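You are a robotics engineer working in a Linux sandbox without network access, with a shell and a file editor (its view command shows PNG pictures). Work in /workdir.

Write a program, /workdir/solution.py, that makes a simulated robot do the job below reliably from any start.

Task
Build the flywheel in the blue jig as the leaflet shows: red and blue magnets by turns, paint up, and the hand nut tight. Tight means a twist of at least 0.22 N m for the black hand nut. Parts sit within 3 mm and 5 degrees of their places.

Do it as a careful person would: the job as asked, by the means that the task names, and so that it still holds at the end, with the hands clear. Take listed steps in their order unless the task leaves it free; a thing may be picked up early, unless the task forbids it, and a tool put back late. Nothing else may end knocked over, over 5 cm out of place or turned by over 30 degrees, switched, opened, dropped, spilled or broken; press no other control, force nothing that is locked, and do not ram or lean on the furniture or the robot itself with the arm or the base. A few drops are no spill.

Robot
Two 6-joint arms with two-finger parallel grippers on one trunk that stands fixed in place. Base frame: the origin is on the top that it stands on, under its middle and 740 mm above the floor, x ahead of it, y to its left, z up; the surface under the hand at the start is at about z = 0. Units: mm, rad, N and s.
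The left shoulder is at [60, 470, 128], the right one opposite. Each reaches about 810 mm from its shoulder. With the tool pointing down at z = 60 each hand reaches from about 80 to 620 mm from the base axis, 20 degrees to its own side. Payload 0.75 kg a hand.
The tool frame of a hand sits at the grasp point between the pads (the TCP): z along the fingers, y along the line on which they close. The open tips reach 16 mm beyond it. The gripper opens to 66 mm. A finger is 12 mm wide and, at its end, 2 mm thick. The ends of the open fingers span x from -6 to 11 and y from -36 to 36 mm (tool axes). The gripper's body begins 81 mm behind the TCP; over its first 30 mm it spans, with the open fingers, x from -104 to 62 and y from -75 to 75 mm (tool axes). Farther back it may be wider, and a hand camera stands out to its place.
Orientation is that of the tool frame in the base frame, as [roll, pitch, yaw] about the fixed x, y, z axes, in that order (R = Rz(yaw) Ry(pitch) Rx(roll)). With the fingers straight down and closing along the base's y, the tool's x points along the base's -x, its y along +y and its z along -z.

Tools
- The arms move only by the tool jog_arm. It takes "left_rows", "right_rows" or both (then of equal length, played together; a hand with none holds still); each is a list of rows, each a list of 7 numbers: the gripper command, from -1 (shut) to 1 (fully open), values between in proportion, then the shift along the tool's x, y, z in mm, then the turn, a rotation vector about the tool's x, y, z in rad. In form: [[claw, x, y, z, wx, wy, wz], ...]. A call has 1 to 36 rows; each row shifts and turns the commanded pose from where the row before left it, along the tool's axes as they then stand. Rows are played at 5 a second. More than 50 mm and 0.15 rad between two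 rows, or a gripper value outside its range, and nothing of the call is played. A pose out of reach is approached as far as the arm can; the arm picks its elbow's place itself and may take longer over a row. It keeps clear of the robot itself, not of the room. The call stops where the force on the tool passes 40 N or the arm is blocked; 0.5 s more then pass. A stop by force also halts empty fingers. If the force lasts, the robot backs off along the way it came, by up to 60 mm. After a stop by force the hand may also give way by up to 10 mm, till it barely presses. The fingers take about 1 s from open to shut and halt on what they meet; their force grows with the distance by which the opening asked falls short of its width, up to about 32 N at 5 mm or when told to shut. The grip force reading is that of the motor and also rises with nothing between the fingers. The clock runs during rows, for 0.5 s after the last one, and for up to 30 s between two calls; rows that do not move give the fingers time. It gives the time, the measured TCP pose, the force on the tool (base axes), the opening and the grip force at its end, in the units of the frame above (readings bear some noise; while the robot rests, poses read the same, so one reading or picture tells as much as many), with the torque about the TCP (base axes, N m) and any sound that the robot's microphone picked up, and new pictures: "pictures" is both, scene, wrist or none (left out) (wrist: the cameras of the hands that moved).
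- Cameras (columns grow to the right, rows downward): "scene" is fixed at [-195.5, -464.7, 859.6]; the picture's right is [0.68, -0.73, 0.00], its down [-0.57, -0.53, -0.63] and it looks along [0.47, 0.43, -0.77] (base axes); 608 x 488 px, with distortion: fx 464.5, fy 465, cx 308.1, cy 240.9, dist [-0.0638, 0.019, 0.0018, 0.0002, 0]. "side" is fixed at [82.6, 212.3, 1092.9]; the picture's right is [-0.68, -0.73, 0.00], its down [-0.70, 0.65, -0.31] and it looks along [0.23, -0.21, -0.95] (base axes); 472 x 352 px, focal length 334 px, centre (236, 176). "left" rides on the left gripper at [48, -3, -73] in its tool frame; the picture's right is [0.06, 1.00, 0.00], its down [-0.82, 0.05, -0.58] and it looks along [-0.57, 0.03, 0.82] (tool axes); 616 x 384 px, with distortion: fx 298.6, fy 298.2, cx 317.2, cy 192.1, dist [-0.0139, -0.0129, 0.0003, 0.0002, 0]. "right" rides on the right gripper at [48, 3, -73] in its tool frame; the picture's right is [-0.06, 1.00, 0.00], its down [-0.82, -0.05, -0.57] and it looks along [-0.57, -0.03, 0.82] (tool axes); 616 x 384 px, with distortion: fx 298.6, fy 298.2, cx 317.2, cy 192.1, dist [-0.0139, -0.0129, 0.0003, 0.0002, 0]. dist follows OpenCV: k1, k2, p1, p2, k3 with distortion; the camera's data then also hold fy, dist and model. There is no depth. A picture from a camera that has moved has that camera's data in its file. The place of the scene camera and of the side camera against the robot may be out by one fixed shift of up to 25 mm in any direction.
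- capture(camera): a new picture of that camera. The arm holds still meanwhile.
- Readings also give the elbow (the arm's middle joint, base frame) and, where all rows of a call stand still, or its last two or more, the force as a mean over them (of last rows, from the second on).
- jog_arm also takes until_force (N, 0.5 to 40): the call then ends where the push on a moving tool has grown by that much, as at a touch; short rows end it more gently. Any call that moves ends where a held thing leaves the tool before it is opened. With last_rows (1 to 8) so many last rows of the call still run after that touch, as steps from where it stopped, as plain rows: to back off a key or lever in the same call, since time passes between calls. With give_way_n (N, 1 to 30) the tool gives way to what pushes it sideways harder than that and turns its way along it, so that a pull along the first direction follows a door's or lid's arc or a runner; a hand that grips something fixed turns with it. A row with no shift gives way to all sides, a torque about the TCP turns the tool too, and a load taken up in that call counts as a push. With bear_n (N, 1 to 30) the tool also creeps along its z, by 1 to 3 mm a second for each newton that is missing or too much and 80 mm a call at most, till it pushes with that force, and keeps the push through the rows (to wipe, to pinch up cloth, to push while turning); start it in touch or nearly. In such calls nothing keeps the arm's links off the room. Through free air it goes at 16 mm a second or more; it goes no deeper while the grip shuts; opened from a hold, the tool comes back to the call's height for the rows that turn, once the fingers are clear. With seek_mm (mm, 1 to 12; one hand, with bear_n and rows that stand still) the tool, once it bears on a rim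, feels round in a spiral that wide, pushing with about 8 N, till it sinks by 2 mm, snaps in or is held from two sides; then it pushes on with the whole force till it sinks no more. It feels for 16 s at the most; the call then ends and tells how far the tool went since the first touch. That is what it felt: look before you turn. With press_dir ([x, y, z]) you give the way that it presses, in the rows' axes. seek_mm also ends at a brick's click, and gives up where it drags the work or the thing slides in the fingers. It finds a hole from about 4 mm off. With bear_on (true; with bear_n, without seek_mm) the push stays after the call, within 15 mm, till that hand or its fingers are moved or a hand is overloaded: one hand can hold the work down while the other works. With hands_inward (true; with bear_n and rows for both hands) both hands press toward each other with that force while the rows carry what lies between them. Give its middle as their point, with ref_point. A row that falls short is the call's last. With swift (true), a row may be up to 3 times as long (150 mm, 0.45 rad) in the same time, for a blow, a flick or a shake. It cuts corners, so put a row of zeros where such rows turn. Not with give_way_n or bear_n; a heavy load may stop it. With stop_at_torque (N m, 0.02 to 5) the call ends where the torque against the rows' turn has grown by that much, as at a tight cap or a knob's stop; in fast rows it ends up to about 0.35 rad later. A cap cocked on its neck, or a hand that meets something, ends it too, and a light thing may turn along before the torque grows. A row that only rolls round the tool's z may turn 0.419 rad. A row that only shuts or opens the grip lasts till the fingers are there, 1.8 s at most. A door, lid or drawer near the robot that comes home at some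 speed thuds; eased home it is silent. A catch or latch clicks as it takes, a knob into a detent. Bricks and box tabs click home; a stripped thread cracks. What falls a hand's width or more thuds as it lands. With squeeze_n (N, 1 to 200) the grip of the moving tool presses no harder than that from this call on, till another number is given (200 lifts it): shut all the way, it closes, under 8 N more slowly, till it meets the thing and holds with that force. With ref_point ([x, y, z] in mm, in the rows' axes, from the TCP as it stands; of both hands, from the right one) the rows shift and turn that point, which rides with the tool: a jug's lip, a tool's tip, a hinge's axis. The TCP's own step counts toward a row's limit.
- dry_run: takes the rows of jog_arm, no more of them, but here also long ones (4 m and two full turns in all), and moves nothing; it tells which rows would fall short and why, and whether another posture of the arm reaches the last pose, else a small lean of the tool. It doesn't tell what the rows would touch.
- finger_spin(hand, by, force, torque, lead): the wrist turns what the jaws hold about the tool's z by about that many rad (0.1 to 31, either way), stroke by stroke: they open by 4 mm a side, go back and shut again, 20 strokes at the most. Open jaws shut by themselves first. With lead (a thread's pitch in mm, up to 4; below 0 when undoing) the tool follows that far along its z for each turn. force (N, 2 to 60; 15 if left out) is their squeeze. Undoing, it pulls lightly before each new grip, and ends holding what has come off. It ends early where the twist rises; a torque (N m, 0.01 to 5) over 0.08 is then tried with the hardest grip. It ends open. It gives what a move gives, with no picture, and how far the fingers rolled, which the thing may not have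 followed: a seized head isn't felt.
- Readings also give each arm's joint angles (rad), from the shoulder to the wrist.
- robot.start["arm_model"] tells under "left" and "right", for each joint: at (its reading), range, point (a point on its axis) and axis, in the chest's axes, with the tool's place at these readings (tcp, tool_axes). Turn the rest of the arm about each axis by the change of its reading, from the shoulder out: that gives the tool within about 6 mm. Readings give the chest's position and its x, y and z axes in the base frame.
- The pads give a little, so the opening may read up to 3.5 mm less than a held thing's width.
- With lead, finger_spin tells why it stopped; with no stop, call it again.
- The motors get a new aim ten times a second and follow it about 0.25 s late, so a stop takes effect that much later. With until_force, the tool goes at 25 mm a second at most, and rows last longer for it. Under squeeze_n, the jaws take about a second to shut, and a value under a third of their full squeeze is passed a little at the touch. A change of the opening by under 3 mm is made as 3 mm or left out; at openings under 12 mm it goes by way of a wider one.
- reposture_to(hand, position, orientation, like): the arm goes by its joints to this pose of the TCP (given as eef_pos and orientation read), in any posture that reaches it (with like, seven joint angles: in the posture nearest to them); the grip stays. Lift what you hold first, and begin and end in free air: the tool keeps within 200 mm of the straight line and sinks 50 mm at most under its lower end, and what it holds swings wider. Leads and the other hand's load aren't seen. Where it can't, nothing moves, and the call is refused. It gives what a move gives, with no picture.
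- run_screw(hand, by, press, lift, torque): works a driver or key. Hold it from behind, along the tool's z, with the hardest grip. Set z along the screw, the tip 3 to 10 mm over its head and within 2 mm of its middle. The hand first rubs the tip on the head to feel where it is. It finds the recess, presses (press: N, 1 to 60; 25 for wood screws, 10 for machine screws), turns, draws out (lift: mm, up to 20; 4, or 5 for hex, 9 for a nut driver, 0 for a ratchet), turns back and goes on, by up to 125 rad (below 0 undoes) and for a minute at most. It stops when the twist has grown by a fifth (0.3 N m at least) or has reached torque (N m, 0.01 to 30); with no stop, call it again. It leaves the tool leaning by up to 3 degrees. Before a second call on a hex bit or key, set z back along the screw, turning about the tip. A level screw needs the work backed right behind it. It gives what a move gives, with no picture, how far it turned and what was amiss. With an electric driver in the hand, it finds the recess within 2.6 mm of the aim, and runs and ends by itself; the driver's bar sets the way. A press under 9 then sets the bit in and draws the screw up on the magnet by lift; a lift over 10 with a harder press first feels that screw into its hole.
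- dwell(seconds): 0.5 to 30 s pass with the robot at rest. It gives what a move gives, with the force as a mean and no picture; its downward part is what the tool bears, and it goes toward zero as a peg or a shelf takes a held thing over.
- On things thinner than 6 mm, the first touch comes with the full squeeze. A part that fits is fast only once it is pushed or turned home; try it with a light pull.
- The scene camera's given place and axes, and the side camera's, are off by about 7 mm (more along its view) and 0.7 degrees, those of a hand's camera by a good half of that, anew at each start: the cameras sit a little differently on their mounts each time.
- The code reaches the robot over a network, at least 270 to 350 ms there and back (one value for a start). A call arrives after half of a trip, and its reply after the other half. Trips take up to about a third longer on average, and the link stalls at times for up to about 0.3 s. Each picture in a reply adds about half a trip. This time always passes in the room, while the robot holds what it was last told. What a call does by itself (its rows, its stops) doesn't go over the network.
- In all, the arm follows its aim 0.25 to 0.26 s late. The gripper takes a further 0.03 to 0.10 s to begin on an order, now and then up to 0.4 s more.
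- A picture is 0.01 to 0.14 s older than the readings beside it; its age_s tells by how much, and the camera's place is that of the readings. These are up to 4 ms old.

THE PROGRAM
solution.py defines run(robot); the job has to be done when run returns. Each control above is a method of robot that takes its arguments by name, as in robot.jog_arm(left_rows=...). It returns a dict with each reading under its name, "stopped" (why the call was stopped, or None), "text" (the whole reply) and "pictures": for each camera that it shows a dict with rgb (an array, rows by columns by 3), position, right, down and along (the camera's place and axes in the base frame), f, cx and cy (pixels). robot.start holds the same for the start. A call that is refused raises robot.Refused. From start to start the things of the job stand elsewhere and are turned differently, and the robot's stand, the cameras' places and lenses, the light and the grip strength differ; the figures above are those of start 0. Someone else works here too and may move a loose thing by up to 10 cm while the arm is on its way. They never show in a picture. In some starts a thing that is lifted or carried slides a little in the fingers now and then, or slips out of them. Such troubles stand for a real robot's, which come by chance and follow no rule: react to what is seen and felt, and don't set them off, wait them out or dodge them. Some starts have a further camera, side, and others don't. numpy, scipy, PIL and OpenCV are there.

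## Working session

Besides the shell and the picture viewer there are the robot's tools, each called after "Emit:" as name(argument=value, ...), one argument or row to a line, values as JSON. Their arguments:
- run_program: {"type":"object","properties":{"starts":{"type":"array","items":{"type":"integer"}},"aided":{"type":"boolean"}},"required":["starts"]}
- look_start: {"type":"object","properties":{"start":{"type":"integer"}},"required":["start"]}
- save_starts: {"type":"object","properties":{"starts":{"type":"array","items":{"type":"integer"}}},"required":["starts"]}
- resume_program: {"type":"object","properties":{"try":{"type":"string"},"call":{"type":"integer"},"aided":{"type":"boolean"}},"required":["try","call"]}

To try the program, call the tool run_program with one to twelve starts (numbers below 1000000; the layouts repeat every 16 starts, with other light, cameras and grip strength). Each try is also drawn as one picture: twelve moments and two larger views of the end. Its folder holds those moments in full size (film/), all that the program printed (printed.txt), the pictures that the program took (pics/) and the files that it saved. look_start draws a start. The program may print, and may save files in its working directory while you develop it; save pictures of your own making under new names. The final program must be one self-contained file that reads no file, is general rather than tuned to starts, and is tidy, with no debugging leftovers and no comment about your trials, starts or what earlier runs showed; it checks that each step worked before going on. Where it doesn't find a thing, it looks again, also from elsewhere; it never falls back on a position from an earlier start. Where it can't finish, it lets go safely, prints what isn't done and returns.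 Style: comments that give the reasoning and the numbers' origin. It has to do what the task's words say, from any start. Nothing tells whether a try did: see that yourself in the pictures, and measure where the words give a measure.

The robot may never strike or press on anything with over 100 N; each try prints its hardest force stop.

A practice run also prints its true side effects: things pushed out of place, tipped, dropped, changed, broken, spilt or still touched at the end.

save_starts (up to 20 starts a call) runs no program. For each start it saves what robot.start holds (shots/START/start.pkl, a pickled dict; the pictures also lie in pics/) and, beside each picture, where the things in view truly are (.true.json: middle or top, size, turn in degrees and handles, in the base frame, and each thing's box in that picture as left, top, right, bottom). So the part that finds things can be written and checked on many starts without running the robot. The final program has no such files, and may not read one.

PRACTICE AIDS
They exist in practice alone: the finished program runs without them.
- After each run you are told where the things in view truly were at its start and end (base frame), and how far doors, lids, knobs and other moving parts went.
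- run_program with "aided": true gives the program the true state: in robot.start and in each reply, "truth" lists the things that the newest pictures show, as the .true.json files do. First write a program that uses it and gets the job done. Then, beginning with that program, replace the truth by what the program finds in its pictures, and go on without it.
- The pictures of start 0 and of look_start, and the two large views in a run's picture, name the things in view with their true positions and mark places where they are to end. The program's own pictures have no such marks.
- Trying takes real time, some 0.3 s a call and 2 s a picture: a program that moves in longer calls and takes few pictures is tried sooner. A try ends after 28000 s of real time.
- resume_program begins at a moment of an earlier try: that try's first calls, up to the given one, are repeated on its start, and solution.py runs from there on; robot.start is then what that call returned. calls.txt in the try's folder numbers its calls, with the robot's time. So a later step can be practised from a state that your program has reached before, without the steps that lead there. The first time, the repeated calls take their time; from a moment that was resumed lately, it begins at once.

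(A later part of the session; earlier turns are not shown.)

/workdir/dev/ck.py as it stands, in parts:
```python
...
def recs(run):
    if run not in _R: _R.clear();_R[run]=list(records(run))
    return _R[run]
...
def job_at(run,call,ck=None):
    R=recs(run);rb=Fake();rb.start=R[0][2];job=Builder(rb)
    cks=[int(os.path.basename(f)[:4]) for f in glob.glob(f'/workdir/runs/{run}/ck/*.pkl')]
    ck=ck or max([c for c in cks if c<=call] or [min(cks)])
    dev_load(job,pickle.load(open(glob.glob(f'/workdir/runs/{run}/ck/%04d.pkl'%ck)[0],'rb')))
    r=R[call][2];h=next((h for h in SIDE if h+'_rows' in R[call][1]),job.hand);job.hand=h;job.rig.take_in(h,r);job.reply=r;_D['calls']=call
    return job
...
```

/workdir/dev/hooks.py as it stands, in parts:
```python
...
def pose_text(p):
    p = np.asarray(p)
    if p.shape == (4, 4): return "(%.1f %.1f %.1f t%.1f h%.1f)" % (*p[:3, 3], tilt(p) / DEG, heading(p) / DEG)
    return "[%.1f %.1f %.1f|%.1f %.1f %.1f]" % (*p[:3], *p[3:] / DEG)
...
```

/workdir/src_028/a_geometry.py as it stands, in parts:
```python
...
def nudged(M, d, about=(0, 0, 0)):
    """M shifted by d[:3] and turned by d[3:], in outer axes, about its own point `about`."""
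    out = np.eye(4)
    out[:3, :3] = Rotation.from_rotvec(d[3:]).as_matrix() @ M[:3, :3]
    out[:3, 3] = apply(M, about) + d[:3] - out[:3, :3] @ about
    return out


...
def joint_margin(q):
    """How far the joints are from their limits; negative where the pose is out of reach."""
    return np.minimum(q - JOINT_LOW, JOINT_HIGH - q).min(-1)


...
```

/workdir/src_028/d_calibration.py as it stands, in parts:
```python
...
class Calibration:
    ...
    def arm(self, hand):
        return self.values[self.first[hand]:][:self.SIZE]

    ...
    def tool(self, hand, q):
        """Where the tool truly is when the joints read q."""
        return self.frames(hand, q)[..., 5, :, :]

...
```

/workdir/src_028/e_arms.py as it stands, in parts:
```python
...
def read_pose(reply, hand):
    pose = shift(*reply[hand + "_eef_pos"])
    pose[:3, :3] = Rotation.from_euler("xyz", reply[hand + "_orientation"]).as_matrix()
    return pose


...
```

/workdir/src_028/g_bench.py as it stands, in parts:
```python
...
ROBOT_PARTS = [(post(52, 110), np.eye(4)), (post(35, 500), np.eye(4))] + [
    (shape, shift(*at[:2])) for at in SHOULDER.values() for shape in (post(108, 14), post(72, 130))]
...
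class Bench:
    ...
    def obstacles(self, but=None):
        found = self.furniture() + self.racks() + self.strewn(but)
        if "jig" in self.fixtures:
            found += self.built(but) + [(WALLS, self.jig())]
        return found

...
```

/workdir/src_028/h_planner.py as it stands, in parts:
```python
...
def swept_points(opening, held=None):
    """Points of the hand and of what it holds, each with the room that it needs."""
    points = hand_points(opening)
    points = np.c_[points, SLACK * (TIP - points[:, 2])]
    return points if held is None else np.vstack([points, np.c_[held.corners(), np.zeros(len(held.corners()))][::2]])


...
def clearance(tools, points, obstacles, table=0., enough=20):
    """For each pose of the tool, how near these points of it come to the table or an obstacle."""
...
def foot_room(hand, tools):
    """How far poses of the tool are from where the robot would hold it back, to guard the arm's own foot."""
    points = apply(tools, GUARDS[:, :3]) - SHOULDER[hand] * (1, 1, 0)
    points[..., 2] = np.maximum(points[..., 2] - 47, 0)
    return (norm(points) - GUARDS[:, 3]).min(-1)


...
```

```bash
cd /workdir && awk '$1>=369 && $1<=379' runs/029_start217/out.txt | grep -v "no clear way" | cut -c1-200 | head -50; grep -n "liner" runs/029_start217/out.txt | head -12 | cut -c1-220; sed -n 375,380p runs/029_start217/calls.txt | cut -c1-400; cat dev/ck.py
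```

```text
369 1248 ~     move 26 miss [-1.5 1.1 -0.1|0.0 0.3 -0.0] dq [ 1.4  3.4 -6.2  5.7  5.6  0.3] way [ 1.  1.  1. -1. -1.  1.] w 66.0
369 1248    jig 0.48 0.86 [-0.2 0.5 -0.5|0.3 -0.0 0.2]
369 1248    check seated 0.31 = 0.60 0.52, 1.00 [-0.0 0.1 0.5|0.1 -0.0 -0.7] proud 0.34 = 0.59 0.58 [-1.6 1.8 3.2|0.7 -0.0 -0.7]
369 1248 PART liner 0.55 (118.3 146.7 -0.0 t0.0 h0.0) ('right', 0.3)
370 1256 ~     move 34 miss [0.7 3.1 1.4|0.7 -0.0 -0.0] dq [ -0.4   5.7 -13.    3.   -3.7  -2.2] way [ 1.  1. -1.  1. -1. -1.] w 66.0
370 1256    fit liner 0.01 = 0.12 0.09, 0.84 (85.3 158.4 -2.6 t0.4 h0.0) [-33.0 11.7 -2.6|0.4 0.2 0.0]
370 1256    fit liner 0.01 = 0.12 0.09, 0.84 (85.3 158.4 -2.6 t0.4 h0.0) [-33.0 11.7 -2.6|0.4 0.2 0.0]
370 1256    fit liner 0.01 = 0.14 0.10, 0.78 (80.5 157.6 8.2 t20.8 h-0.1) [-37.7 13.7 7.6|-20.8 0.5 -0.1]
370 1256    fit liner 0.01 = 0.14 0.10, 0.78 (80.5 157.6 8.2 t20.8 h-0.1) [-37.7 13.7 7.6|-20.8 0.5 -0.1]
370 1256 SEARCH liner [118.27 146.7    8.  ] 120
371 1263 ~     move 26 miss [0.5 0.3 2.2|-0.1 0.1 0.3] dq [ 2.9  2.7 -9.7 -2.1  9.  -1.5] way [-1. -1.  1. -1.  1.  1.] w 66.0
373 1271 ~     move 28 miss [1.2 0.7 0.0|0.0 0.0 0.1] dq [ 5.5  0.9 -0.8 -0.2  1.1  2.9] way [-1.  1.  1. -1. -1.  1.] w 66.0
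374 1274 ~     move 9 miss [0.4 1.5 -0.5|-0.1 0.1 0.3] dq [ 5.5 -4.7  6.2 -2.4 -2.6  1.5] way [-1. -1.  1.  0. -1. -1.] w 66.0
375 1278 ~     move 14 miss [-0.1 -0.1 0.4|-0.1 -0.3 -0.5] dq [-3.4 -1.8  0.3  5.2 -1.2  3.1] way [-1.  1. -1.  1. -1. -1.] w 66.0
376 1283 ~     move 17 miss [-0.4 -0.5 0.0|0.1 -0.2 0.2] dq [-4.1  0.3 -0.5  0.9 -0.2 -9.2] way [ 1. -1.  1.  1.  1. -1.] w 66.0
376 1283   found liner 0.37 (-78.5 -150.7 -0.0 t0.0 h0.0)
376 1283   found liner 0.28 (-49.8 -219.6 -0.0 t0.0 h0.0)
377 1289 trouble: the arm fell short
377 1289   found liner 0.25 (-74.7 62.5 -0.0 t0.0 h0.0)
377 1289   found liner 0.52 (456.1 113.8 -0.0 t0.0 h0.0)
377 1289   found liner 0.43 (379.5 289.1 -0.0 t0.0 h0.0)
377 1289 SEARCH liner [323.8  -96.16   0.  ] 600
379 1322 ~     move 2 miss [-0.2 -1.7 -0.1|-0.2 -0.0 -0.0] dq [ 0.   5.1 -7.2  0.8 -1.1  0.3] way [0. 0. 0. 0. 0. 0.] w 66.0
379 1322 SEARCH liner [323.8  -96.16   0.  ] 600
75:31 137   part liner 0.55 (118.3 146.7 -0.0 t0.0 h0.0)
1316:369 1248 PART liner 0.55 (118.3 146.7 -0.0 t0.0 h0.0) ('right', 0.3)
1318:370 1256    fit liner 0.01 = 0.12 0.09, 0.84 (85.3 158.4 -2.6 t0.4 h0.0) [-33.0 11.7 -2.6|0.4 0.2 0.0]
1319:370 1256    fit liner 0.01 = 0.12 0.09, 0.84 (85.3 158.4 -2.6 t0.4 h0.0) [-33.0 11.7 -2.6|0.4 0.2 0.0]
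1320:370 1256    fit liner 0.01 = 0.14 0.10, 0.78 (80.5 157.6 8.2 t20.8 h-0.1) [-37.7 13.7 7.6|-20.8 0.5 -0.1]
1321:370 1256    fit liner 0.01 = 0.14 0.10, 0.78 (80.5 157.6 8.2 t20.8 h-0.1) [-37.7 13.7 7.6|-20.8 0.5 -0.1]
1322:370 1256 SEARCH liner [118.27 146.7    8.  ] 120
1328:376 1283   found liner 0.37 (-78.5 -150.7 -0.0 t0.0 h0.0)
1330:376 1283   found liner 0.28 (-49.8 -219.6 -0.0 t0.0 h0.0)
1332:377 1289   found liner 0.25 (-74.7 62.5 -0.0 t0.0 h0.0)
1334:377 1289   found liner 0.52 (456.1 113.8 -0.0 t0.0 h0.0)
1336:377 1289   found liner 0.43 (379.5 289.1 -0.0 t0.0 h0.0)
375 1278.1 s jog_arm
376 1283.0 s jog_arm
377 1288.7 s jog_arm
378 1291.1 s jog_arm
379 1322.5 s jog_arm
380 1323.6 s jog_arm
"""job_at(run, call): job from the newest checkpoint <= call, with the readings and the view of that call"""
from core import *
from replay import records
import os
_log,_snap=log,snap
exec(open('/workdir/dev/hooks.py').read());_D['replay']=True
_R={}
def recs(run):
    if run not in _R: _R.clear();_R[run]=list(records(run))
    return _R[run]
class Fake: pass
def job_at(run,call,ck=None):
    R=recs(run);rb=Fake();rb.start=R[0][2];job=Builder(rb)
    cks=[int(os.path.basename(f)[:4]) for f in glob.glob(f'/workdir/runs/{run}/ck/*.pkl')]
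    ck=ck or max([c for c in cks if c<=call] or [min(cks)])
    dev_load(job,pickle.load(open(glob.glob(f'/workdir/runs/{run}/ck/%04d.pkl'%ck)[0],'rb')))
    r=R[call][2];h=next((h for h in SIDE if h+'_rows' in R[call][1]),job.hand);job.hand=h;job.rig.take_in(h,r);job.reply=r;_D['calls']=call
    return job
def pictured(run,a=0,b=10**9): return [i for i,r in enumerate(recs(run)) if a<=i<=b and i and r[2].get('pictures')]
import core as _core
_core.pose_text=pose_text
```

```bash
cd /workdir && cat src/g_bench.py
```

```text
# ------------------------------------------------------------------- bench

def post(radius, height):
    return Shape([tube(0, radius, 0, height)], [arc(radius, z, step=radius / 3) for z in (0, height)])


# The robot's own feet, and the pole in its middle.
ROBOT_PARTS = [(post(52, 110), np.eye(4)), (post(35, 500), np.eye(4))] + [
    (shape, shift(*at[:2])) for at in SHOULDER.values() for shape in (post(108, 14), post(72, 130))]
# The parts lie within this box round the jig. Beyond it are the wall and other people's benches.
AREA = np.array([[-330, -540], [390, 500]])
WALLS = Shape([block(415, 999, -999, 999, 0, 999), block(250, 999, -999, -640, 0, 400)])


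def peaks(image, least):
    """Pixel positions of the local maxima over `least`, highest first."""
    rows, columns = np.nonzero((image >= cv2.dilate(image, np.ones((7, 7)))) & (image > least))
    return np.c_[columns, rows][np.argsort(-image[rows, columns])]


def blobs(picture, evidence, radius, least=25):
    """Where the evidence gathers in patches the size of a thing with this radius (mm), on the table."""
    scale = picture.focal[0] / norm(picture.ground(picture.centre, 0) - picture.pose[:3, 3]).clip(120, 1200)
    step = int(1 + radius * scale / 12)
    small = cv2.resize(evidence, None, fx=1 / step, fy=1 / step, interpolation=cv2.INTER_AREA).astype(np.float32)
    return (peaks(cv2.GaussianBlur(small, (0, 0), .6 * radius * scale / step), least) + .5) * step - .5


class Bench:
    """Where everything is, as far as it has been seen."""

    def __init__(self, calibration):
        self.calibration = calibration
        self.fixtures = {}  # shapes by name; the calibration keeps their places
        self.leaflet = None
        self.loose, self.seated = [], []
        self.doubtful = {name: [] for name in KINDS}  # finds that came next in the survey
        self.mistaken = []  # parts that a closer look didn't bear out
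        self.strictness = dict.fromkeys(KINDS, 1.)  # the share of a kind's least mark that a closer look has to give

    def jig(self):
        return self.calibration.place("jig")

    def assembly(self, but=None):
        return [(JIG, np.eye(4))] + [(part.kind.shape, part.pose) for part in self.seated if part is not but]

    def built(self, but=None):
        """The jig with all that is in it, in the base frame."""
        return [(shape, self.jig() @ pose) for shape, pose in self.assembly(but)]

    def has(self, name):
        return any(part.kind.name == name for part in self.seated)

    def guide(self, step):
        return next((part for part in self.seated if part.kind.name == step.guide), None)

    def offset(self, step):
        """How far the part that guides a step's parts, and with it their seats, is from where the leaflet has it."""
        guide = self.guide(step)
        return guide.pose @ inverse(guide.seat) if guide else np.eye(4)

    def free_seats(self, step):
        """The step's free seats, in each turn that fits."""
        taken = [part.seat for part in self.seated if part.kind.name == step.name]
        free = [seat for seat in step.seats if all(norm((seat - other)[:3, 3]) > 1 for other in taken)]
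        free = free[:max(DEV_LIMITS.get(step.name, 99) - len(taken), 0)]  #DEV
        return (np.reshape(free, (-1, 1, 4, 4)) @ turns(KINDS[step.name].symmetry)).reshape(-1, 4, 4)

    @contextmanager
    def without(self, part):
        """The bench as it will be once that part has been taken."""
        loose, self.loose = self.loose, [other for other in self.loose if other is not part]
        yield
        self.loose = loose

    def racks(self):
        return [(shape, self.calibration.place(name)) for name, shape in self.fixtures.items() if name != "jig"]

    def furniture(self):
        """What never holds a part. Until the leaflet is found it is taken to stand as near as it can."""
        if "jig" not in self.fixtures:
            return ROBOT_PARTS
        return ROBOT_PARTS + [(LEAFLET, self.jig() @ shift(190) if self.leaflet is None else self.leaflet)]

    def strewn(self, but=None):
        return [(part.kind.shape, part.pose) for part in self.loose if part is not but]

    def obstacles(self, but=None):
        found = self.furniture() + self.racks() + self.strewn(but)
        if "jig" in self.fixtures:
            found += self.built(but) + [(WALLS, self.jig())]
        return found

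    def screens(self, point, but=None):
        """What may hide a thing at this point."""
        return [(shape, pose) for shape, pose in self.obstacles(but)
                if norm(apply(pose, shape.middle) - point) < shape.radius + 50 and shape is not WALLS]

    def hidden(self, points, eye, but=None):
        """Which of the points something hides from the eye."""
        hidden = np.zeros(len(points), bool)
        for shape, pose in self.obstacles(but):
            back = inverse(pose)
            hidden |= shape.hides(apply(back, points), apply(back, eye))
        return hidden

    def holds(self, point):
        local = apply(inverse(self.jig()), point)[:2]
        return (AREA[0] < local).all() and (local < AREA[1]).all()

    def tops(self, points):
        """How high the jig, what is in it or a rack stands under each of these points."""
        heights = np.arange(1, 75)
        columns = (points[:, None] * (1, 1, 0) + np.outer(heights - .5, UP)).reshape(-1, 3)
        solid = np.zeros(len(columns), bool)
        for shape, pose in self.built() + self.racks():
            if norm((points - apply(pose, shape.middle))[:, :2]).min() < shape.bound:
                solid |= shape.distance(apply(inverse(pose), columns)) < 0
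        return (solid.reshape(len(points), -1) * heights).max(1)

    def floors(self, point, thin):
        """The heights at which a part could rest near this point. A thin one stands in
        a rack's slot, which is as deep as the rack's flanges are high."""
        around = point + grid([-7, 0, 7], [-7, 0, 7], [0])
        tops = self.tops(around)
        for shape, pose in self.racks() * thin:
            tops[shape.distance(apply(inverse(pose), around * (1, 1, 0) + UP)) < 0] = FLANGE_TOP
        return np.unique(tops)

    def sight(self, view, name, screens=(), but=None):
        """Fits a fixed thing, the jig with all that is in it, where the calibration expects it."""
        shape, pose = self.fixtures[name], self.calibration.place(name)
        sighting = view.update().sighting(self.assembly(but) if name == "jig" else shape, screens)
        doubt = 2 * view.doubt(apply(pose, shape.middle), name) + spread(1, .7, .2, .3)
        rough = doubt[2] > 5
        poses = [shift(z=h * doubt[2]) @ pose @ rot(2, a * doubt[5]) for h, a in grid(*[(-.7, 0, .7) if rough else [0]] * 2)]
        fits = [sighting.refine(start, doubt, pose, COARSE if rough else FINE)
                for _, start in sighting.search(poses, 1.3 * norm(doubt[:2 + rough]), keep=2)]
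        return sighting, max(fits, key=lambda fit: fit.support)

    def measure(self, view, name):
        """Takes a fixed thing into the calibration if it shows well in the view."""
        if view.update().share(self.fixtures[name], self.calibration.place(name)) < .4:
            return False
        sighting, fit = self.sight(view, name)
        log("  measure", name, view.hand, "%.2f %.2f" % (fit.support, fit.seen))  #DEV
        if fit.support < .6 or fit.seen < .4:
            return False
        self.calibration.add(view.hand, view.q, sighting, fit, name)
        self.calibration.solve(2)
        return True

    def spot_jig(self, picture):
        """The jig's pose in a picture from any camera, as (support, pose). Of the two ways
        round that it looks alike, it stands with its key toward the worker."""
        sighting, best = Sighting(picture, picture.pose, JIG), (0, None)
        for uv in blobs(picture, picture.colour("blue") * picture.free, 80)[:4]:
            point = picture.ground(uv, PLATE_TOP)
            pose = sighting.search(shift(*point[:2]) @ rot(2, -np.pi / 2) @ turns(30, np.pi), 80)[0][1]
            fit = sighting.refine(pose, spread(20, 20, 3, 4), tolerances=COARSE)
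            if fit.seen > .55 and fit.support > best[0] and 100 < point[0] < 550 and abs(point[1]) < 400:
                best = fit.support, shift(*fit.pose[:2, 3]) @ rot(2, heading(fit.pose))
        picture.forget()
        return best

    def add_fixture(self, name, shape, pose):
        self.fixtures[name] = shape
        self.calibration.add_place(name, pose)

    def find_leaflet(self, views):
        """The leaflet stands somewhere behind the jig, facing the worker. Its distance is told by its size,
        not by the table's height. That is good to about 4 mm, so it is taken to stand that much nearer."""
        middle, fits = self.jig() @ shift(210), []
        poses = [middle @ shift(0, y) @ rot(2, a * DEG) for y, a in grid([-70, 0, 70], range(-10, 11, 2))]
        for view in views:
            if view.update().share(LEAFLET, middle) > .3:
                sighting = view.sighting(LEAFLET)
                rough = sighting.search(poses, 60)[0][1]
                near = [rough @ shift(z=z) @ rot(2, a * DEG) for z, a in grid([-16, -8, 0, 8, 16], [-2, 0, 2])]
                fits.append(sighting.best(near, 35, spread(20, 10, 1, 3), keep=2))
                view.picture.forget()
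        fit = max(fits, key=lambda f: f.mark, default=None)
        if fit and fit.mark > .2:
            x, y, z = fit.pose[:3, 3]
            self.leaflet = shift(x - z * np.tan(LEAFLET_LEAN) - 4, y) @ rot(2, heading(fit.pose))

    def spot_rack(self, views, shape):
        """The best fit of a rack in these views. The racks are cream and screwed down square to the jig."""
        fits = [Fit(None)]
        for view in views:
            picture, sighting = view.update().picture, view.sighting(shape)
            for uv in blobs(picture, picture.colour("cream") * self.table(view), shape.radius * .7, 15)[:3]:
                point = picture.ground(uv, RACK_TOP)
                if self.holds(point) and all(rack.distance(apply(inverse(at), point)) > 10 for rack, at in self.racks()):
                    likeness, pose = sighting.search([shift(*point[:2]) @ rot(2, heading(self.jig()))], 60)[0]
                    fits.append(sighting.refine(pose, spread(3, 2, .5, 2)))
                    fits[-1].likeness = likeness * min(fits[-1].seen / .7, 1) ** .5
            picture.forget()
        return max(fits, key=lambda fit: fit.mark)

    def table(self, view):
        """The pixels that show the table and the racks, and whatever hasn't been found on them."""
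        return view.picture.beside(self.furniture() + self.strewn() + self.built())

    def unexplained(self, view, but=None):
        """The same with the jig, but without the edges and screws that are known to be there."""
        picture = view.picture
        if ("unexplained", but) not in picture.maps:
            mask = picture.maps["unexplained", but] = picture.beside(self.furniture() + self.strewn(but))
            for shape, pose in self.racks() + [(JIG, self.jig())]:
                for screw in shape.screws:
                    picture.cover(apply(inverse(picture.pose) @ pose, arc(4.5, screw[2], *screw[:2])[:, :3]), mask, 1)
            for members, pose in self.racks() + [(self.assembly(), self.jig())]:
                edges = carried(pose, view.sighting(members).edges(pose))
                ends = picture.project(edges[:, None, :3] + edges[:, None, 3:] * [[-3.5], [3.5]])
                cv2.polylines(mask, list(ends[picture.inside(ends, -20).all(1)].round().astype(np.int32)), False, 0, 4)
        return picture.maps["unexplained", but]

    def credit(self, view, kind, pose, but=None):
        """How much a part's likeness counts. A rivet mirrors what is round it, so it has no colour and a faint outline, which
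        counts only where unexplained edges are denser on it than round it: by 0.15 to 0.5, against under 0.1 for look-alikes."""
        if kind.name != "rivet":
            return 1.
        picture, mask = view.picture, self.unexplained(view, but)
        corners, edges = apply(inverse(picture.pose) @ pose, kind.shape.corners), picture.clear_edges()
        beyond = np.ones((3, *mask.shape), np.uint8)
        for area, margin in zip(beyond, (1.5, 2.5, 9)):
            picture.cover(corners, area, round(margin * picture.focal[0] / max(corners[0, 2], 50)))
        within, around = beyond[0] == 0, (beyond[1] > beyond[2]) & (mask > 0)
        excess = (edges[within] * mask[within]).sum() / (within.sum() + 1) - edges[around].sum() / (around.sum() + 20)
        return np.interp(excess, (.05, .19), (.1, 1.1))

    def hints(self, view, kind, thorough):
        """Places at which this view may show a part of the kind. A thorough search includes the jig."""
        picture, shape, table = view.picture, kind.shape, self.table(view)
        radius, height = norm(shape.corners[:, :2]).max(), shape.middle[2]
        if kind.large and not kind.tint:  # a smooth, pale ring gives no hint, so every place is tried
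            points = apply(self.jig(), grid(*(np.arange(*ends, radius) for ends in AREA.T), [height]))
            points = list(points[picture.sees(points)])
        else:
            evidence = picture.colour(kind.tint) * table if kind.tint else picture.clutter(self.unexplained(view) * table)
            points = [picture.ground(uv, height) for uv in blobs(picture, evidence, radius, 8 if kind.large else 20)[:10]]
        if thorough and view.share(JIG, self.jig()) > .2:
            for uv in blobs(picture, picture.clutter(self.unexplained(view) * (1 - table)), radius, 12)[:8]:
                ray = np.array([picture.ground(uv, z) for z in range(74, 0, -2)])
                points.append(ray[np.argmax(ray[:, 2] < self.tops(ray) + 6)])
        return [p for p in points if self.holds(p) and norm(p - picture.pose[:3, 3]) < 520]

    def standings(self, kind, point, attitude):
        """For each floor near the point, poses that cover the ways a part may look there, upright or in that attitude."""
        looks = kind.looks(5, attitude)
        return [shift(*point[:2], z) @ looks for z in self.floors(point, attitude is None and kind.racked)]

    def possible(self, kind, pose, but=None):
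        """Whether there is room for a part of the kind, and something to rest on. This tells
        a small part from the stud, a screw, the corner of another part or a drawing in the leaflet."""
        corners = apply(pose, kind.shape.corners)
        if kind.large:
            solid = self.furniture() + self.built() + self.racks()
            return all(shape.distance(apply(inverse(at), corners)).min() > -6 for shape, at in solid)
        core, gap = apply(pose, kind.shape.core), corners[:, 2].min()
        taken, sure = np.zeros(len(core), bool), [(p.kind.shape, p.pose) for p in self.loose if p is not but and p.likeness > .45]
        for shape, at in self.furniture() + self.built() + self.racks() + sure:
            if norm(apply(at, shape.middle) - core[0]) < shape.bound + 50:
                local = apply(inverse(at), core)
                taken |= (shape.distance(local) < 0) & (shape.hollows.distance(local) > 0 if shape.hollows else True)
                taken |= (norm(local[:, None] - shape.screws) < 5).any(1)
                gap = min(gap, shape.distance(apply(inverse(at), corners)).min())
        return taken.mean() < .17 and gap < 4

    def candidates(self, view, kind, thorough=False):
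        """What looks like a part of the kind in this view, as (likeness, pose, view). A thorough search includes tumbled ones."""
        shape, found = kind.shape, []
        for point in self.hints(view.update(), kind, thorough):
            sighting = view.sighting(shape, self.screens(point))
            for attitude in (None, *kind.tumbled * thorough):
                likeness, pose = sighting.search(np.vstack(self.standings(kind, point, attitude)), .6 * shape.radius + 4)[0]
                if likeness > .12 and self.possible(kind, pose):
                    found.append((likeness * (1 if attitude is None else .9) * self.credit(view, kind, pose) ** .5, pose, view))
        view.picture.forget()
        return found

    def judge(self, kind, candidates, views):
        """The candidates as parts, the likeliest first. Each is judged by all the views
        that have a free sight of it, since stains and shadows fit in few."""
        shape, parts = kind.shape, []
        for likeness, pose, source in sorted(candidates, key=lambda f: -f[0])[:40]:
            point = apply(pose, shape.middle)
            done = parts + [part for part in self.mistaken + self.loose if part.kind is kind]
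            if any(norm((part.middle() - point)[:2]) < .6 * shape.radius + 4 for part in done):
                continue
            screens, marks = self.screens(point), [.3]
            for view in views:
                sighting = view.sighting(shape, screens)
                near = norm(point - sighting.eye) < 520
                if view is source or near and view.share(shape, pose) > .9 and len(sighting.edges(pose)) > 15:
                    mark, slid = sighting.slide(pose, 3 + 2 * norm((view.doubt(point) + source.doubt(point))[:3]))
                    marks.append(mark * self.credit(view, kind, slid) ** .5)
            parts.append(Part(kind, pose, (np.mean(marks) + likeness) / 2))
        for view in views:
            view.picture.forget()
        return [part for part in sorted(parts, key=lambda p: -p.likeness) if part.likeness > .22]

    def scan(self, views, kind, wanted):
        """Takes the likeliest parts of the kind in these views into the list of loose ones."""
        parts = self.judge(kind, [found for view in views for found in self.candidates(view, kind)], views)
        self.loose += parts[:wanted]
        self.doubtful[kind.name] = parts[wanted:2 * wanted + 1]
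```

```bash
cd /workdir/dev && export OMP_NUM_THREADS=1 && cat > stuck.py <<'E'
from ck import *
run='029_start217';R=recs(run)
for n in (376,377,378,379,380):
    print(n,R[n][0],{k:(len(v) if 'rows' in k else v) for k,v in R[n][1].items()},R[n][2]['text'][:500].replace('\n',' | '))
    print()
job=job_at(run,378)
t=job.tool();print(job.hand,pose_text(t),job.arm.q,joint_margin(job.arm.q),foot_room(job.hand,t[None]))
pts=swept_points(66)
for s,p in job.bench.obstacles():
    c=clearance(t[None],pts,[(s.filled,p)],table=-100)[0]
    if c<30: print(pose_text(p),c,s.bound)
print([ (p.kind.name,pose_text(p.pose),p.likeness) for p in job.bench.doubtful['liner']])
E
python3 stuck.py; cat ../src/a_geometry.py | sed -n 95,196p
```

```text
376 jog_arm {'left_rows': 17, 'pictures': 'wrist'} time_s: 1283.0 | left_eef_pos: [162.4, 307.9, 130.9] | left_orientation: [-3.098, -0.427, 2.037] | left_contact_force: [4.3, -6.5, -0.6] | left_moment: [-0.14, -0.11, -0.01] | left_grip_width: 66.0 | left_gripper_force: 0.0 | left_joint angles: [1.005, -0.195, 0.0, 2.182, 0.002, 1.585, -0.091] | left_elbow: [60.0, 469.9, 434.1] | right_eef_pos: [299.5, -455.7, 203.7] | right_orientation: [3.025, -0.017, 3.056] | right_contact_force: [2.6, 0.0, -0.1] | right_moment: [0.04, -0.09, -0.01] | right_grip_width: 66.0 | right_grip

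377 jog_arm {'left_rows': 33, 'pictures': 'wrist'} time_s: 1288.7 | left_eef_pos: [17.8, -22.6, 295.0] | left_orientation: [2.992, 0.361, 1.969] | left_contact_force: [2.3, 13.1, -5.8] | left_moment: [0.26, 0.05, 0.01] | left_grip_width: 66.0 | left_gripper_force: 0.2 | left_joint angles: [1.787, 0.377, 0.0, 0.873, -0.33, 1.676, 0.571] | left_elbow: [23.9, 307.9, 385.0] | left hand out of reach, approached as far as the arm can: row 17 (row 17: the arm would meet the robot's body; short by 15.0 mm and 0.035 rad) | right_eef_pos: [299.3, -455.8, 203.7] | right_orienta

378 jog_arm {'left_rows': 1, 'pictures': 'wrist'} time_s: 1291.1 | left_eef_pos: [18.0, -23.3, 295.5] | left_orientation: [2.992, 0.365, 1.969] | left_contact_force: [3.3, 9.7, -4.7] | left_mean force: [2.37, 9.76, -4.53] | left_moment: [0.24, 0.06, 0.06] | left_grip_width: 66.0 | left_gripper_force: 0.0 | left_joint angles: [1.787, 0.377, 0.0, 0.871, -0.333, 1.672, 0.571] | left_elbow: [23.9, 307.9, 385.0] | right_eef_pos: [299.2, -455.8, 203.8] | right_orientation: [3.025, -0.016, 3.056] | right_contact_force: [2.3, 0.0, -0.3] | right_mean force: [2.41, 0.65, 0.2] | rig

379 jog_arm {'left_rows': 2} time_s: 1322.5 | left_eef_pos: [17.8, -25.0, 295.4] | left_orientation: [2.993, 0.368, 1.969] | left_contact_force: [3.5, 13.3, -8.7] | left_moment: [-0.27, 0.07, -0.08] | left_grip_width: 66.0 | left_gripper_force: 0.0 | left_joint angles: [1.787, 0.382, 0.0, 0.866, -0.333, 1.67, 0.571] | left_elbow: [23.9, 307.0, 384.0] | right_eef_pos: [298.7, -456.2, 204.3] | right_orientation: [3.025, -0.016, 3.054] | right_contact_force: [0.4, -0.1, -0.1] | right_moment: [0.03, -0.04, 0.0] | right_grip_width: 66.0 | right_gripper_for

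380 jog_arm {'left_rows': 1, 'pictures': 'wrist'} time_s: 1323.6 | left_eef_pos: [17.8, -25.1, 295.5] | left_orientation: [2.993, 0.368, 1.969] | left_contact_force: [3.0, 12.6, -8.1] | left_mean force: [2.65, 12.87, -8.09] | left_moment: [-0.22, 0.04, -0.1] | left_grip_width: 66.0 | left_gripper_force: 0.1 | left_joint angles: [1.787, 0.382, 0.0, 0.864, -0.333, 1.67, 0.571] | left_elbow: [23.9, 307.0, 384.0] | right_eef_pos: [298.7, -456.2, 204.3] | right_orientation: [3.026, -0.016, 3.054] | right_contact_force: [-0.1, 0.3, -0.6] | right_mean force: [0.85, 0.36, 0.18]

left (13.2 -34.2 299.9 t155.7 h-38.6) [-1.79  0.38  0.87  0.33  1.67 -0.57] 0.5265843009077842 [420.79]
(0.0 0.0 0.0 t0.0 h0.0) -28.074801072319435 252.4708626810784
[]

def spread(across, along, lean, turn):
    """Standard deviations of a pose: across and along z (mm), lean and turn about z (degrees)."""
    return np.array([across, across, along, lean * DEG, lean * DEG, turn * DEG], float)


def grid(*axes):
    return np.stack(np.meshgrid(*axes, indexing="ij"), -1).reshape(-1, len(axes))


def downward(yaw, pitch):
    """Tool turned fingers down; with yaw 0 its camera looks ahead, and pitch lifts the tips ahead."""
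    return rot(2, yaw) @ rot(1, np.pi - np.asarray(pitch))


# -------------------------------------------------------------- kinematics
# Link lengths and joint ranges are those of robot.start["arm_model"].

SIDE = {"left": 1, "right": -1}
SHOULDER = {hand: np.array([60., 470. * side, 128.]) for hand, side in SIDE.items()}
AXES = (2, 1, 1, 2, 1, 2)
LINKS = shift(*np.array([[0, 0, 0], [0, 0, 0], [59.55, 0, 300], [0, 0, 200], [0, 0, 100], [0, 0, 200]]).T)
UPPER_ARM, ELBOW_OFFSET = np.hypot(59.55, 300), np.arctan2(59.55, 300)
FOREARM, HAND_LENGTH = 300., 200.
# The wrist's pitch is kept positive and off its singularity, so that there is one posture per pose.
JOINT_LOW = np.array([-3.054, -1.815, ELBOW_OFFSET + .1, -1.9, .15, -3.054])
JOINT_HIGH = np.array([3.054, 1.222, 3.107, 1.9, 2.199, 3.054])


def joint_frames(hand, q):
    """The frame of each joint, from the shoulder out. The last is the tool's."""
    M, frames = shift(*SHOULDER[hand]), []
    for j in range(6):
        M = M @ LINKS[j] @ rot(AXES[j], q[..., j])
        frames.append(M)
    return np.stack(frames, -3)


def forward(hand, q):
    return joint_frames(hand, q)[..., 5, :, :]


def two_links(r, z):
    """Shoulder and elbow angles, elbow up, for a wrist r out and z up from the shoulder."""
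    bend = np.arccos(np.clip((r * r + z * z - UPPER_ARM ** 2 - FOREARM ** 2) / (2 * UPPER_ARM * FOREARM), -1, 1))
    lead = np.arctan2(FOREARM * np.sin(bend), UPPER_ARM + FOREARM * np.cos(bend))
    return np.arctan2(r, z) - lead - ELBOW_OFFSET, bend + ELBOW_OFFSET


def solve_joints(hand, M):
    wrist = M[..., :3, 3] - HAND_LENGTH * M[..., :3, 2] - SHOULDER[hand]
    q1 = np.arctan2(wrist[..., 1], wrist[..., 0])
    q2, q3 = two_links(norm(wrist[..., :2]), wrist[..., 2])
    W = rot(1, -q2 - q3) @ rot(2, -q1) @ M
    return np.stack([q1, q2, q3, np.arctan2(W[..., 1, 2], W[..., 0, 2]), tilt(W),
                     np.arctan2(W[..., 2, 1], -W[..., 2, 0])], -1)


def joint_margin(q):
    """How far the joints are from their limits; negative where the pose is out of reach."""
    return np.minimum(q - JOINT_LOW, JOINT_HIGH - q).min(-1)


def to_polar(q):
    """Joints as wrist bearing, radius and height plus three hand angles. Moves that are
    straight in these keep the hand upright and in reach, and never wind the wrist."""
    upper, fore = q[..., 1] + ELBOW_OFFSET, q[..., 1] + q[..., 2]
    return np.stack([q[..., 0], UPPER_ARM * np.sin(upper) + FOREARM * np.sin(fore),
                     UPPER_ARM * np.cos(upper) + FOREARM * np.cos(fore),
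                     q[..., 3], fore + q[..., 4], q[..., 5]], -1)


def from_polar(c):
    q2, q3 = two_links(c[..., 1], c[..., 2])
    return np.stack([c[..., 0], q2, q3, c[..., 3], c[..., 4] - q2 - q3, c[..., 5]], -1)


# Rough masses (kg) of such an arm's links, each with its joint and its middle in that joint's frame.
MASSES = ((1, (30, 0, 206), .8), (2, (0, 0, 105), .32), (3, (0, 0, 50), .41),
          (4, (0, 0, 40), .11), (5, (-15, 0, -115), .75))


def joint_axes(frames):
    return np.stack([frames[..., j, :3, AXES[j]] for j in range(6)], -2)


def jacobian(hand, q):
    """The tool's nudge for a turn of each joint."""
    frames = joint_frames(hand, q)
    axes = joint_axes(frames)
    return np.c_[np.cross(axes, frames[5, :3, 3] - frames[:, :3, 3]), axes].T


def weight_torques(hand, q, masses=MASSES):
    """What the arm's own weight, or a load, puts on each joint, in N m. Sag and friction grow with it."""
    frames = joint_frames(hand, q)
    axes, torques = joint_axes(frames), np.zeros(q.shape)
    for link, middle, mass in masses:
        lever = apply(frames[..., link, :, :], middle)[..., None, :] - frames[..., :3, 3]
        turning = lever[..., 0] * axes[..., 1] - lever[..., 1] * axes[..., 0]
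        torques += 9.81e-3 * mass * turning * (np.arange(6) <= link)
    return torques
```

```bash
cd /workdir/dev && export OMP_NUM_THREADS=1 && cat >> stuck.py <<'E'
print(R[377][2]['text'][300:1400])
p=read_pose(R[376][2],'left')
for i,r in enumerate(np.array(R[377][1]['left_rows'])):
    p=p@nudged(np.eye(4),r[1:]);print(i+1,pose_text(p),clearance(p[None],pts,[ROBOT_PARTS[1]],table=-100).round(0))
E
python3 stuck.py | tail -36
```

```text
left joints allow a turn about the tool's z of: [0.0, -2.094]
chest position: [-0.1, -0.2, 127.9]
chest axes: [[1.0, 0.0, 0.0], [0.0, 1.0, 0.0], [0.0, 0.0, 1.0]]
1 (163.3 304.4 133.1 t156.1 h-52.5) [205.]
2 (163.7 303.7 149.7 t156.1 h-52.5) [205.]
3 (163.3 304.3 180.6 t156.1 h-52.5) [206.]
4 (163.2 304.5 223.7 t156.1 h-52.5) [206.]
5 (163.0 304.8 264.7 t156.1 h-52.5) [206.]
6 (164.5 302.5 289.6 t155.3 h-52.5) [211.]
7 (164.2 302.9 302.8 t155.3 h-52.5) [211.]
8 (168.0 287.9 300.9 t157.5 h-60.6) [194.]
9 (171.8 258.5 296.2 t160.8 h-79.1) [170.]
10 (171.4 216.2 291.2 t165.0 h-112.0) [135.]
11 (164.0 172.3 288.0 t168.1 h-159.2) [97.]
12 (150.1 129.9 286.6 t169.4 h140.6) [56.]
13 (130.3 89.9 286.7 t168.4 h82.3) [17.]
14 (105.3 53.0 288.1 t166.0 h38.6) [-20.]
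15 (75.9 19.6 290.7 t162.8 h7.9) [-34.]
16 (42.8 -10.0 294.3 t159.3 h-14.7) [-37.]
17 (7.2 -35.2 298.6 t155.9 h-32.2) [-33.]
18 (-21.2 -51.4 302.2 t153.3 h-43.5) [-38.]
19 (-37.5 -57.9 303.7 t152.3 h-47.9) [-35.]
20 (-43.9 -65.5 299.4 t151.5 h-51.0) [-37.]
21 (-48.0 -78.0 274.9 t151.9 h-48.8) [-33.]
22 (-54.2 -96.9 242.2 t152.0 h-48.9) [-19.]
23 (-59.4 -114.1 207.9 t151.8 h-48.5) [-7.]
24 (-63.7 -127.4 176.7 t151.8 h-48.5) [4.]
25 (-66.9 -137.5 149.1 t151.7 h-48.4) [13.]
26 (-69.3 -144.9 125.5 t151.7 h-48.4) [20.]
27 (-70.9 -149.9 106.1 t151.7 h-48.3) [25.]
28 (-72.0 -153.3 91.1 t151.7 h-48.2) [28.]
29 (-72.8 -155.4 80.5 t151.7 h-48.2) [31.]
30 (-73.1 -156.4 75.1 t151.7 h-48.2) [32.]
31 (-73.3 -156.8 73.2 t151.7 h-48.2) [32.]
32 (-73.4 -157.1 71.2 t151.7 h-48.3) [32.]
33 (-73.4 -157.1 71.2 t151.7 h-48.3) [32.]
```

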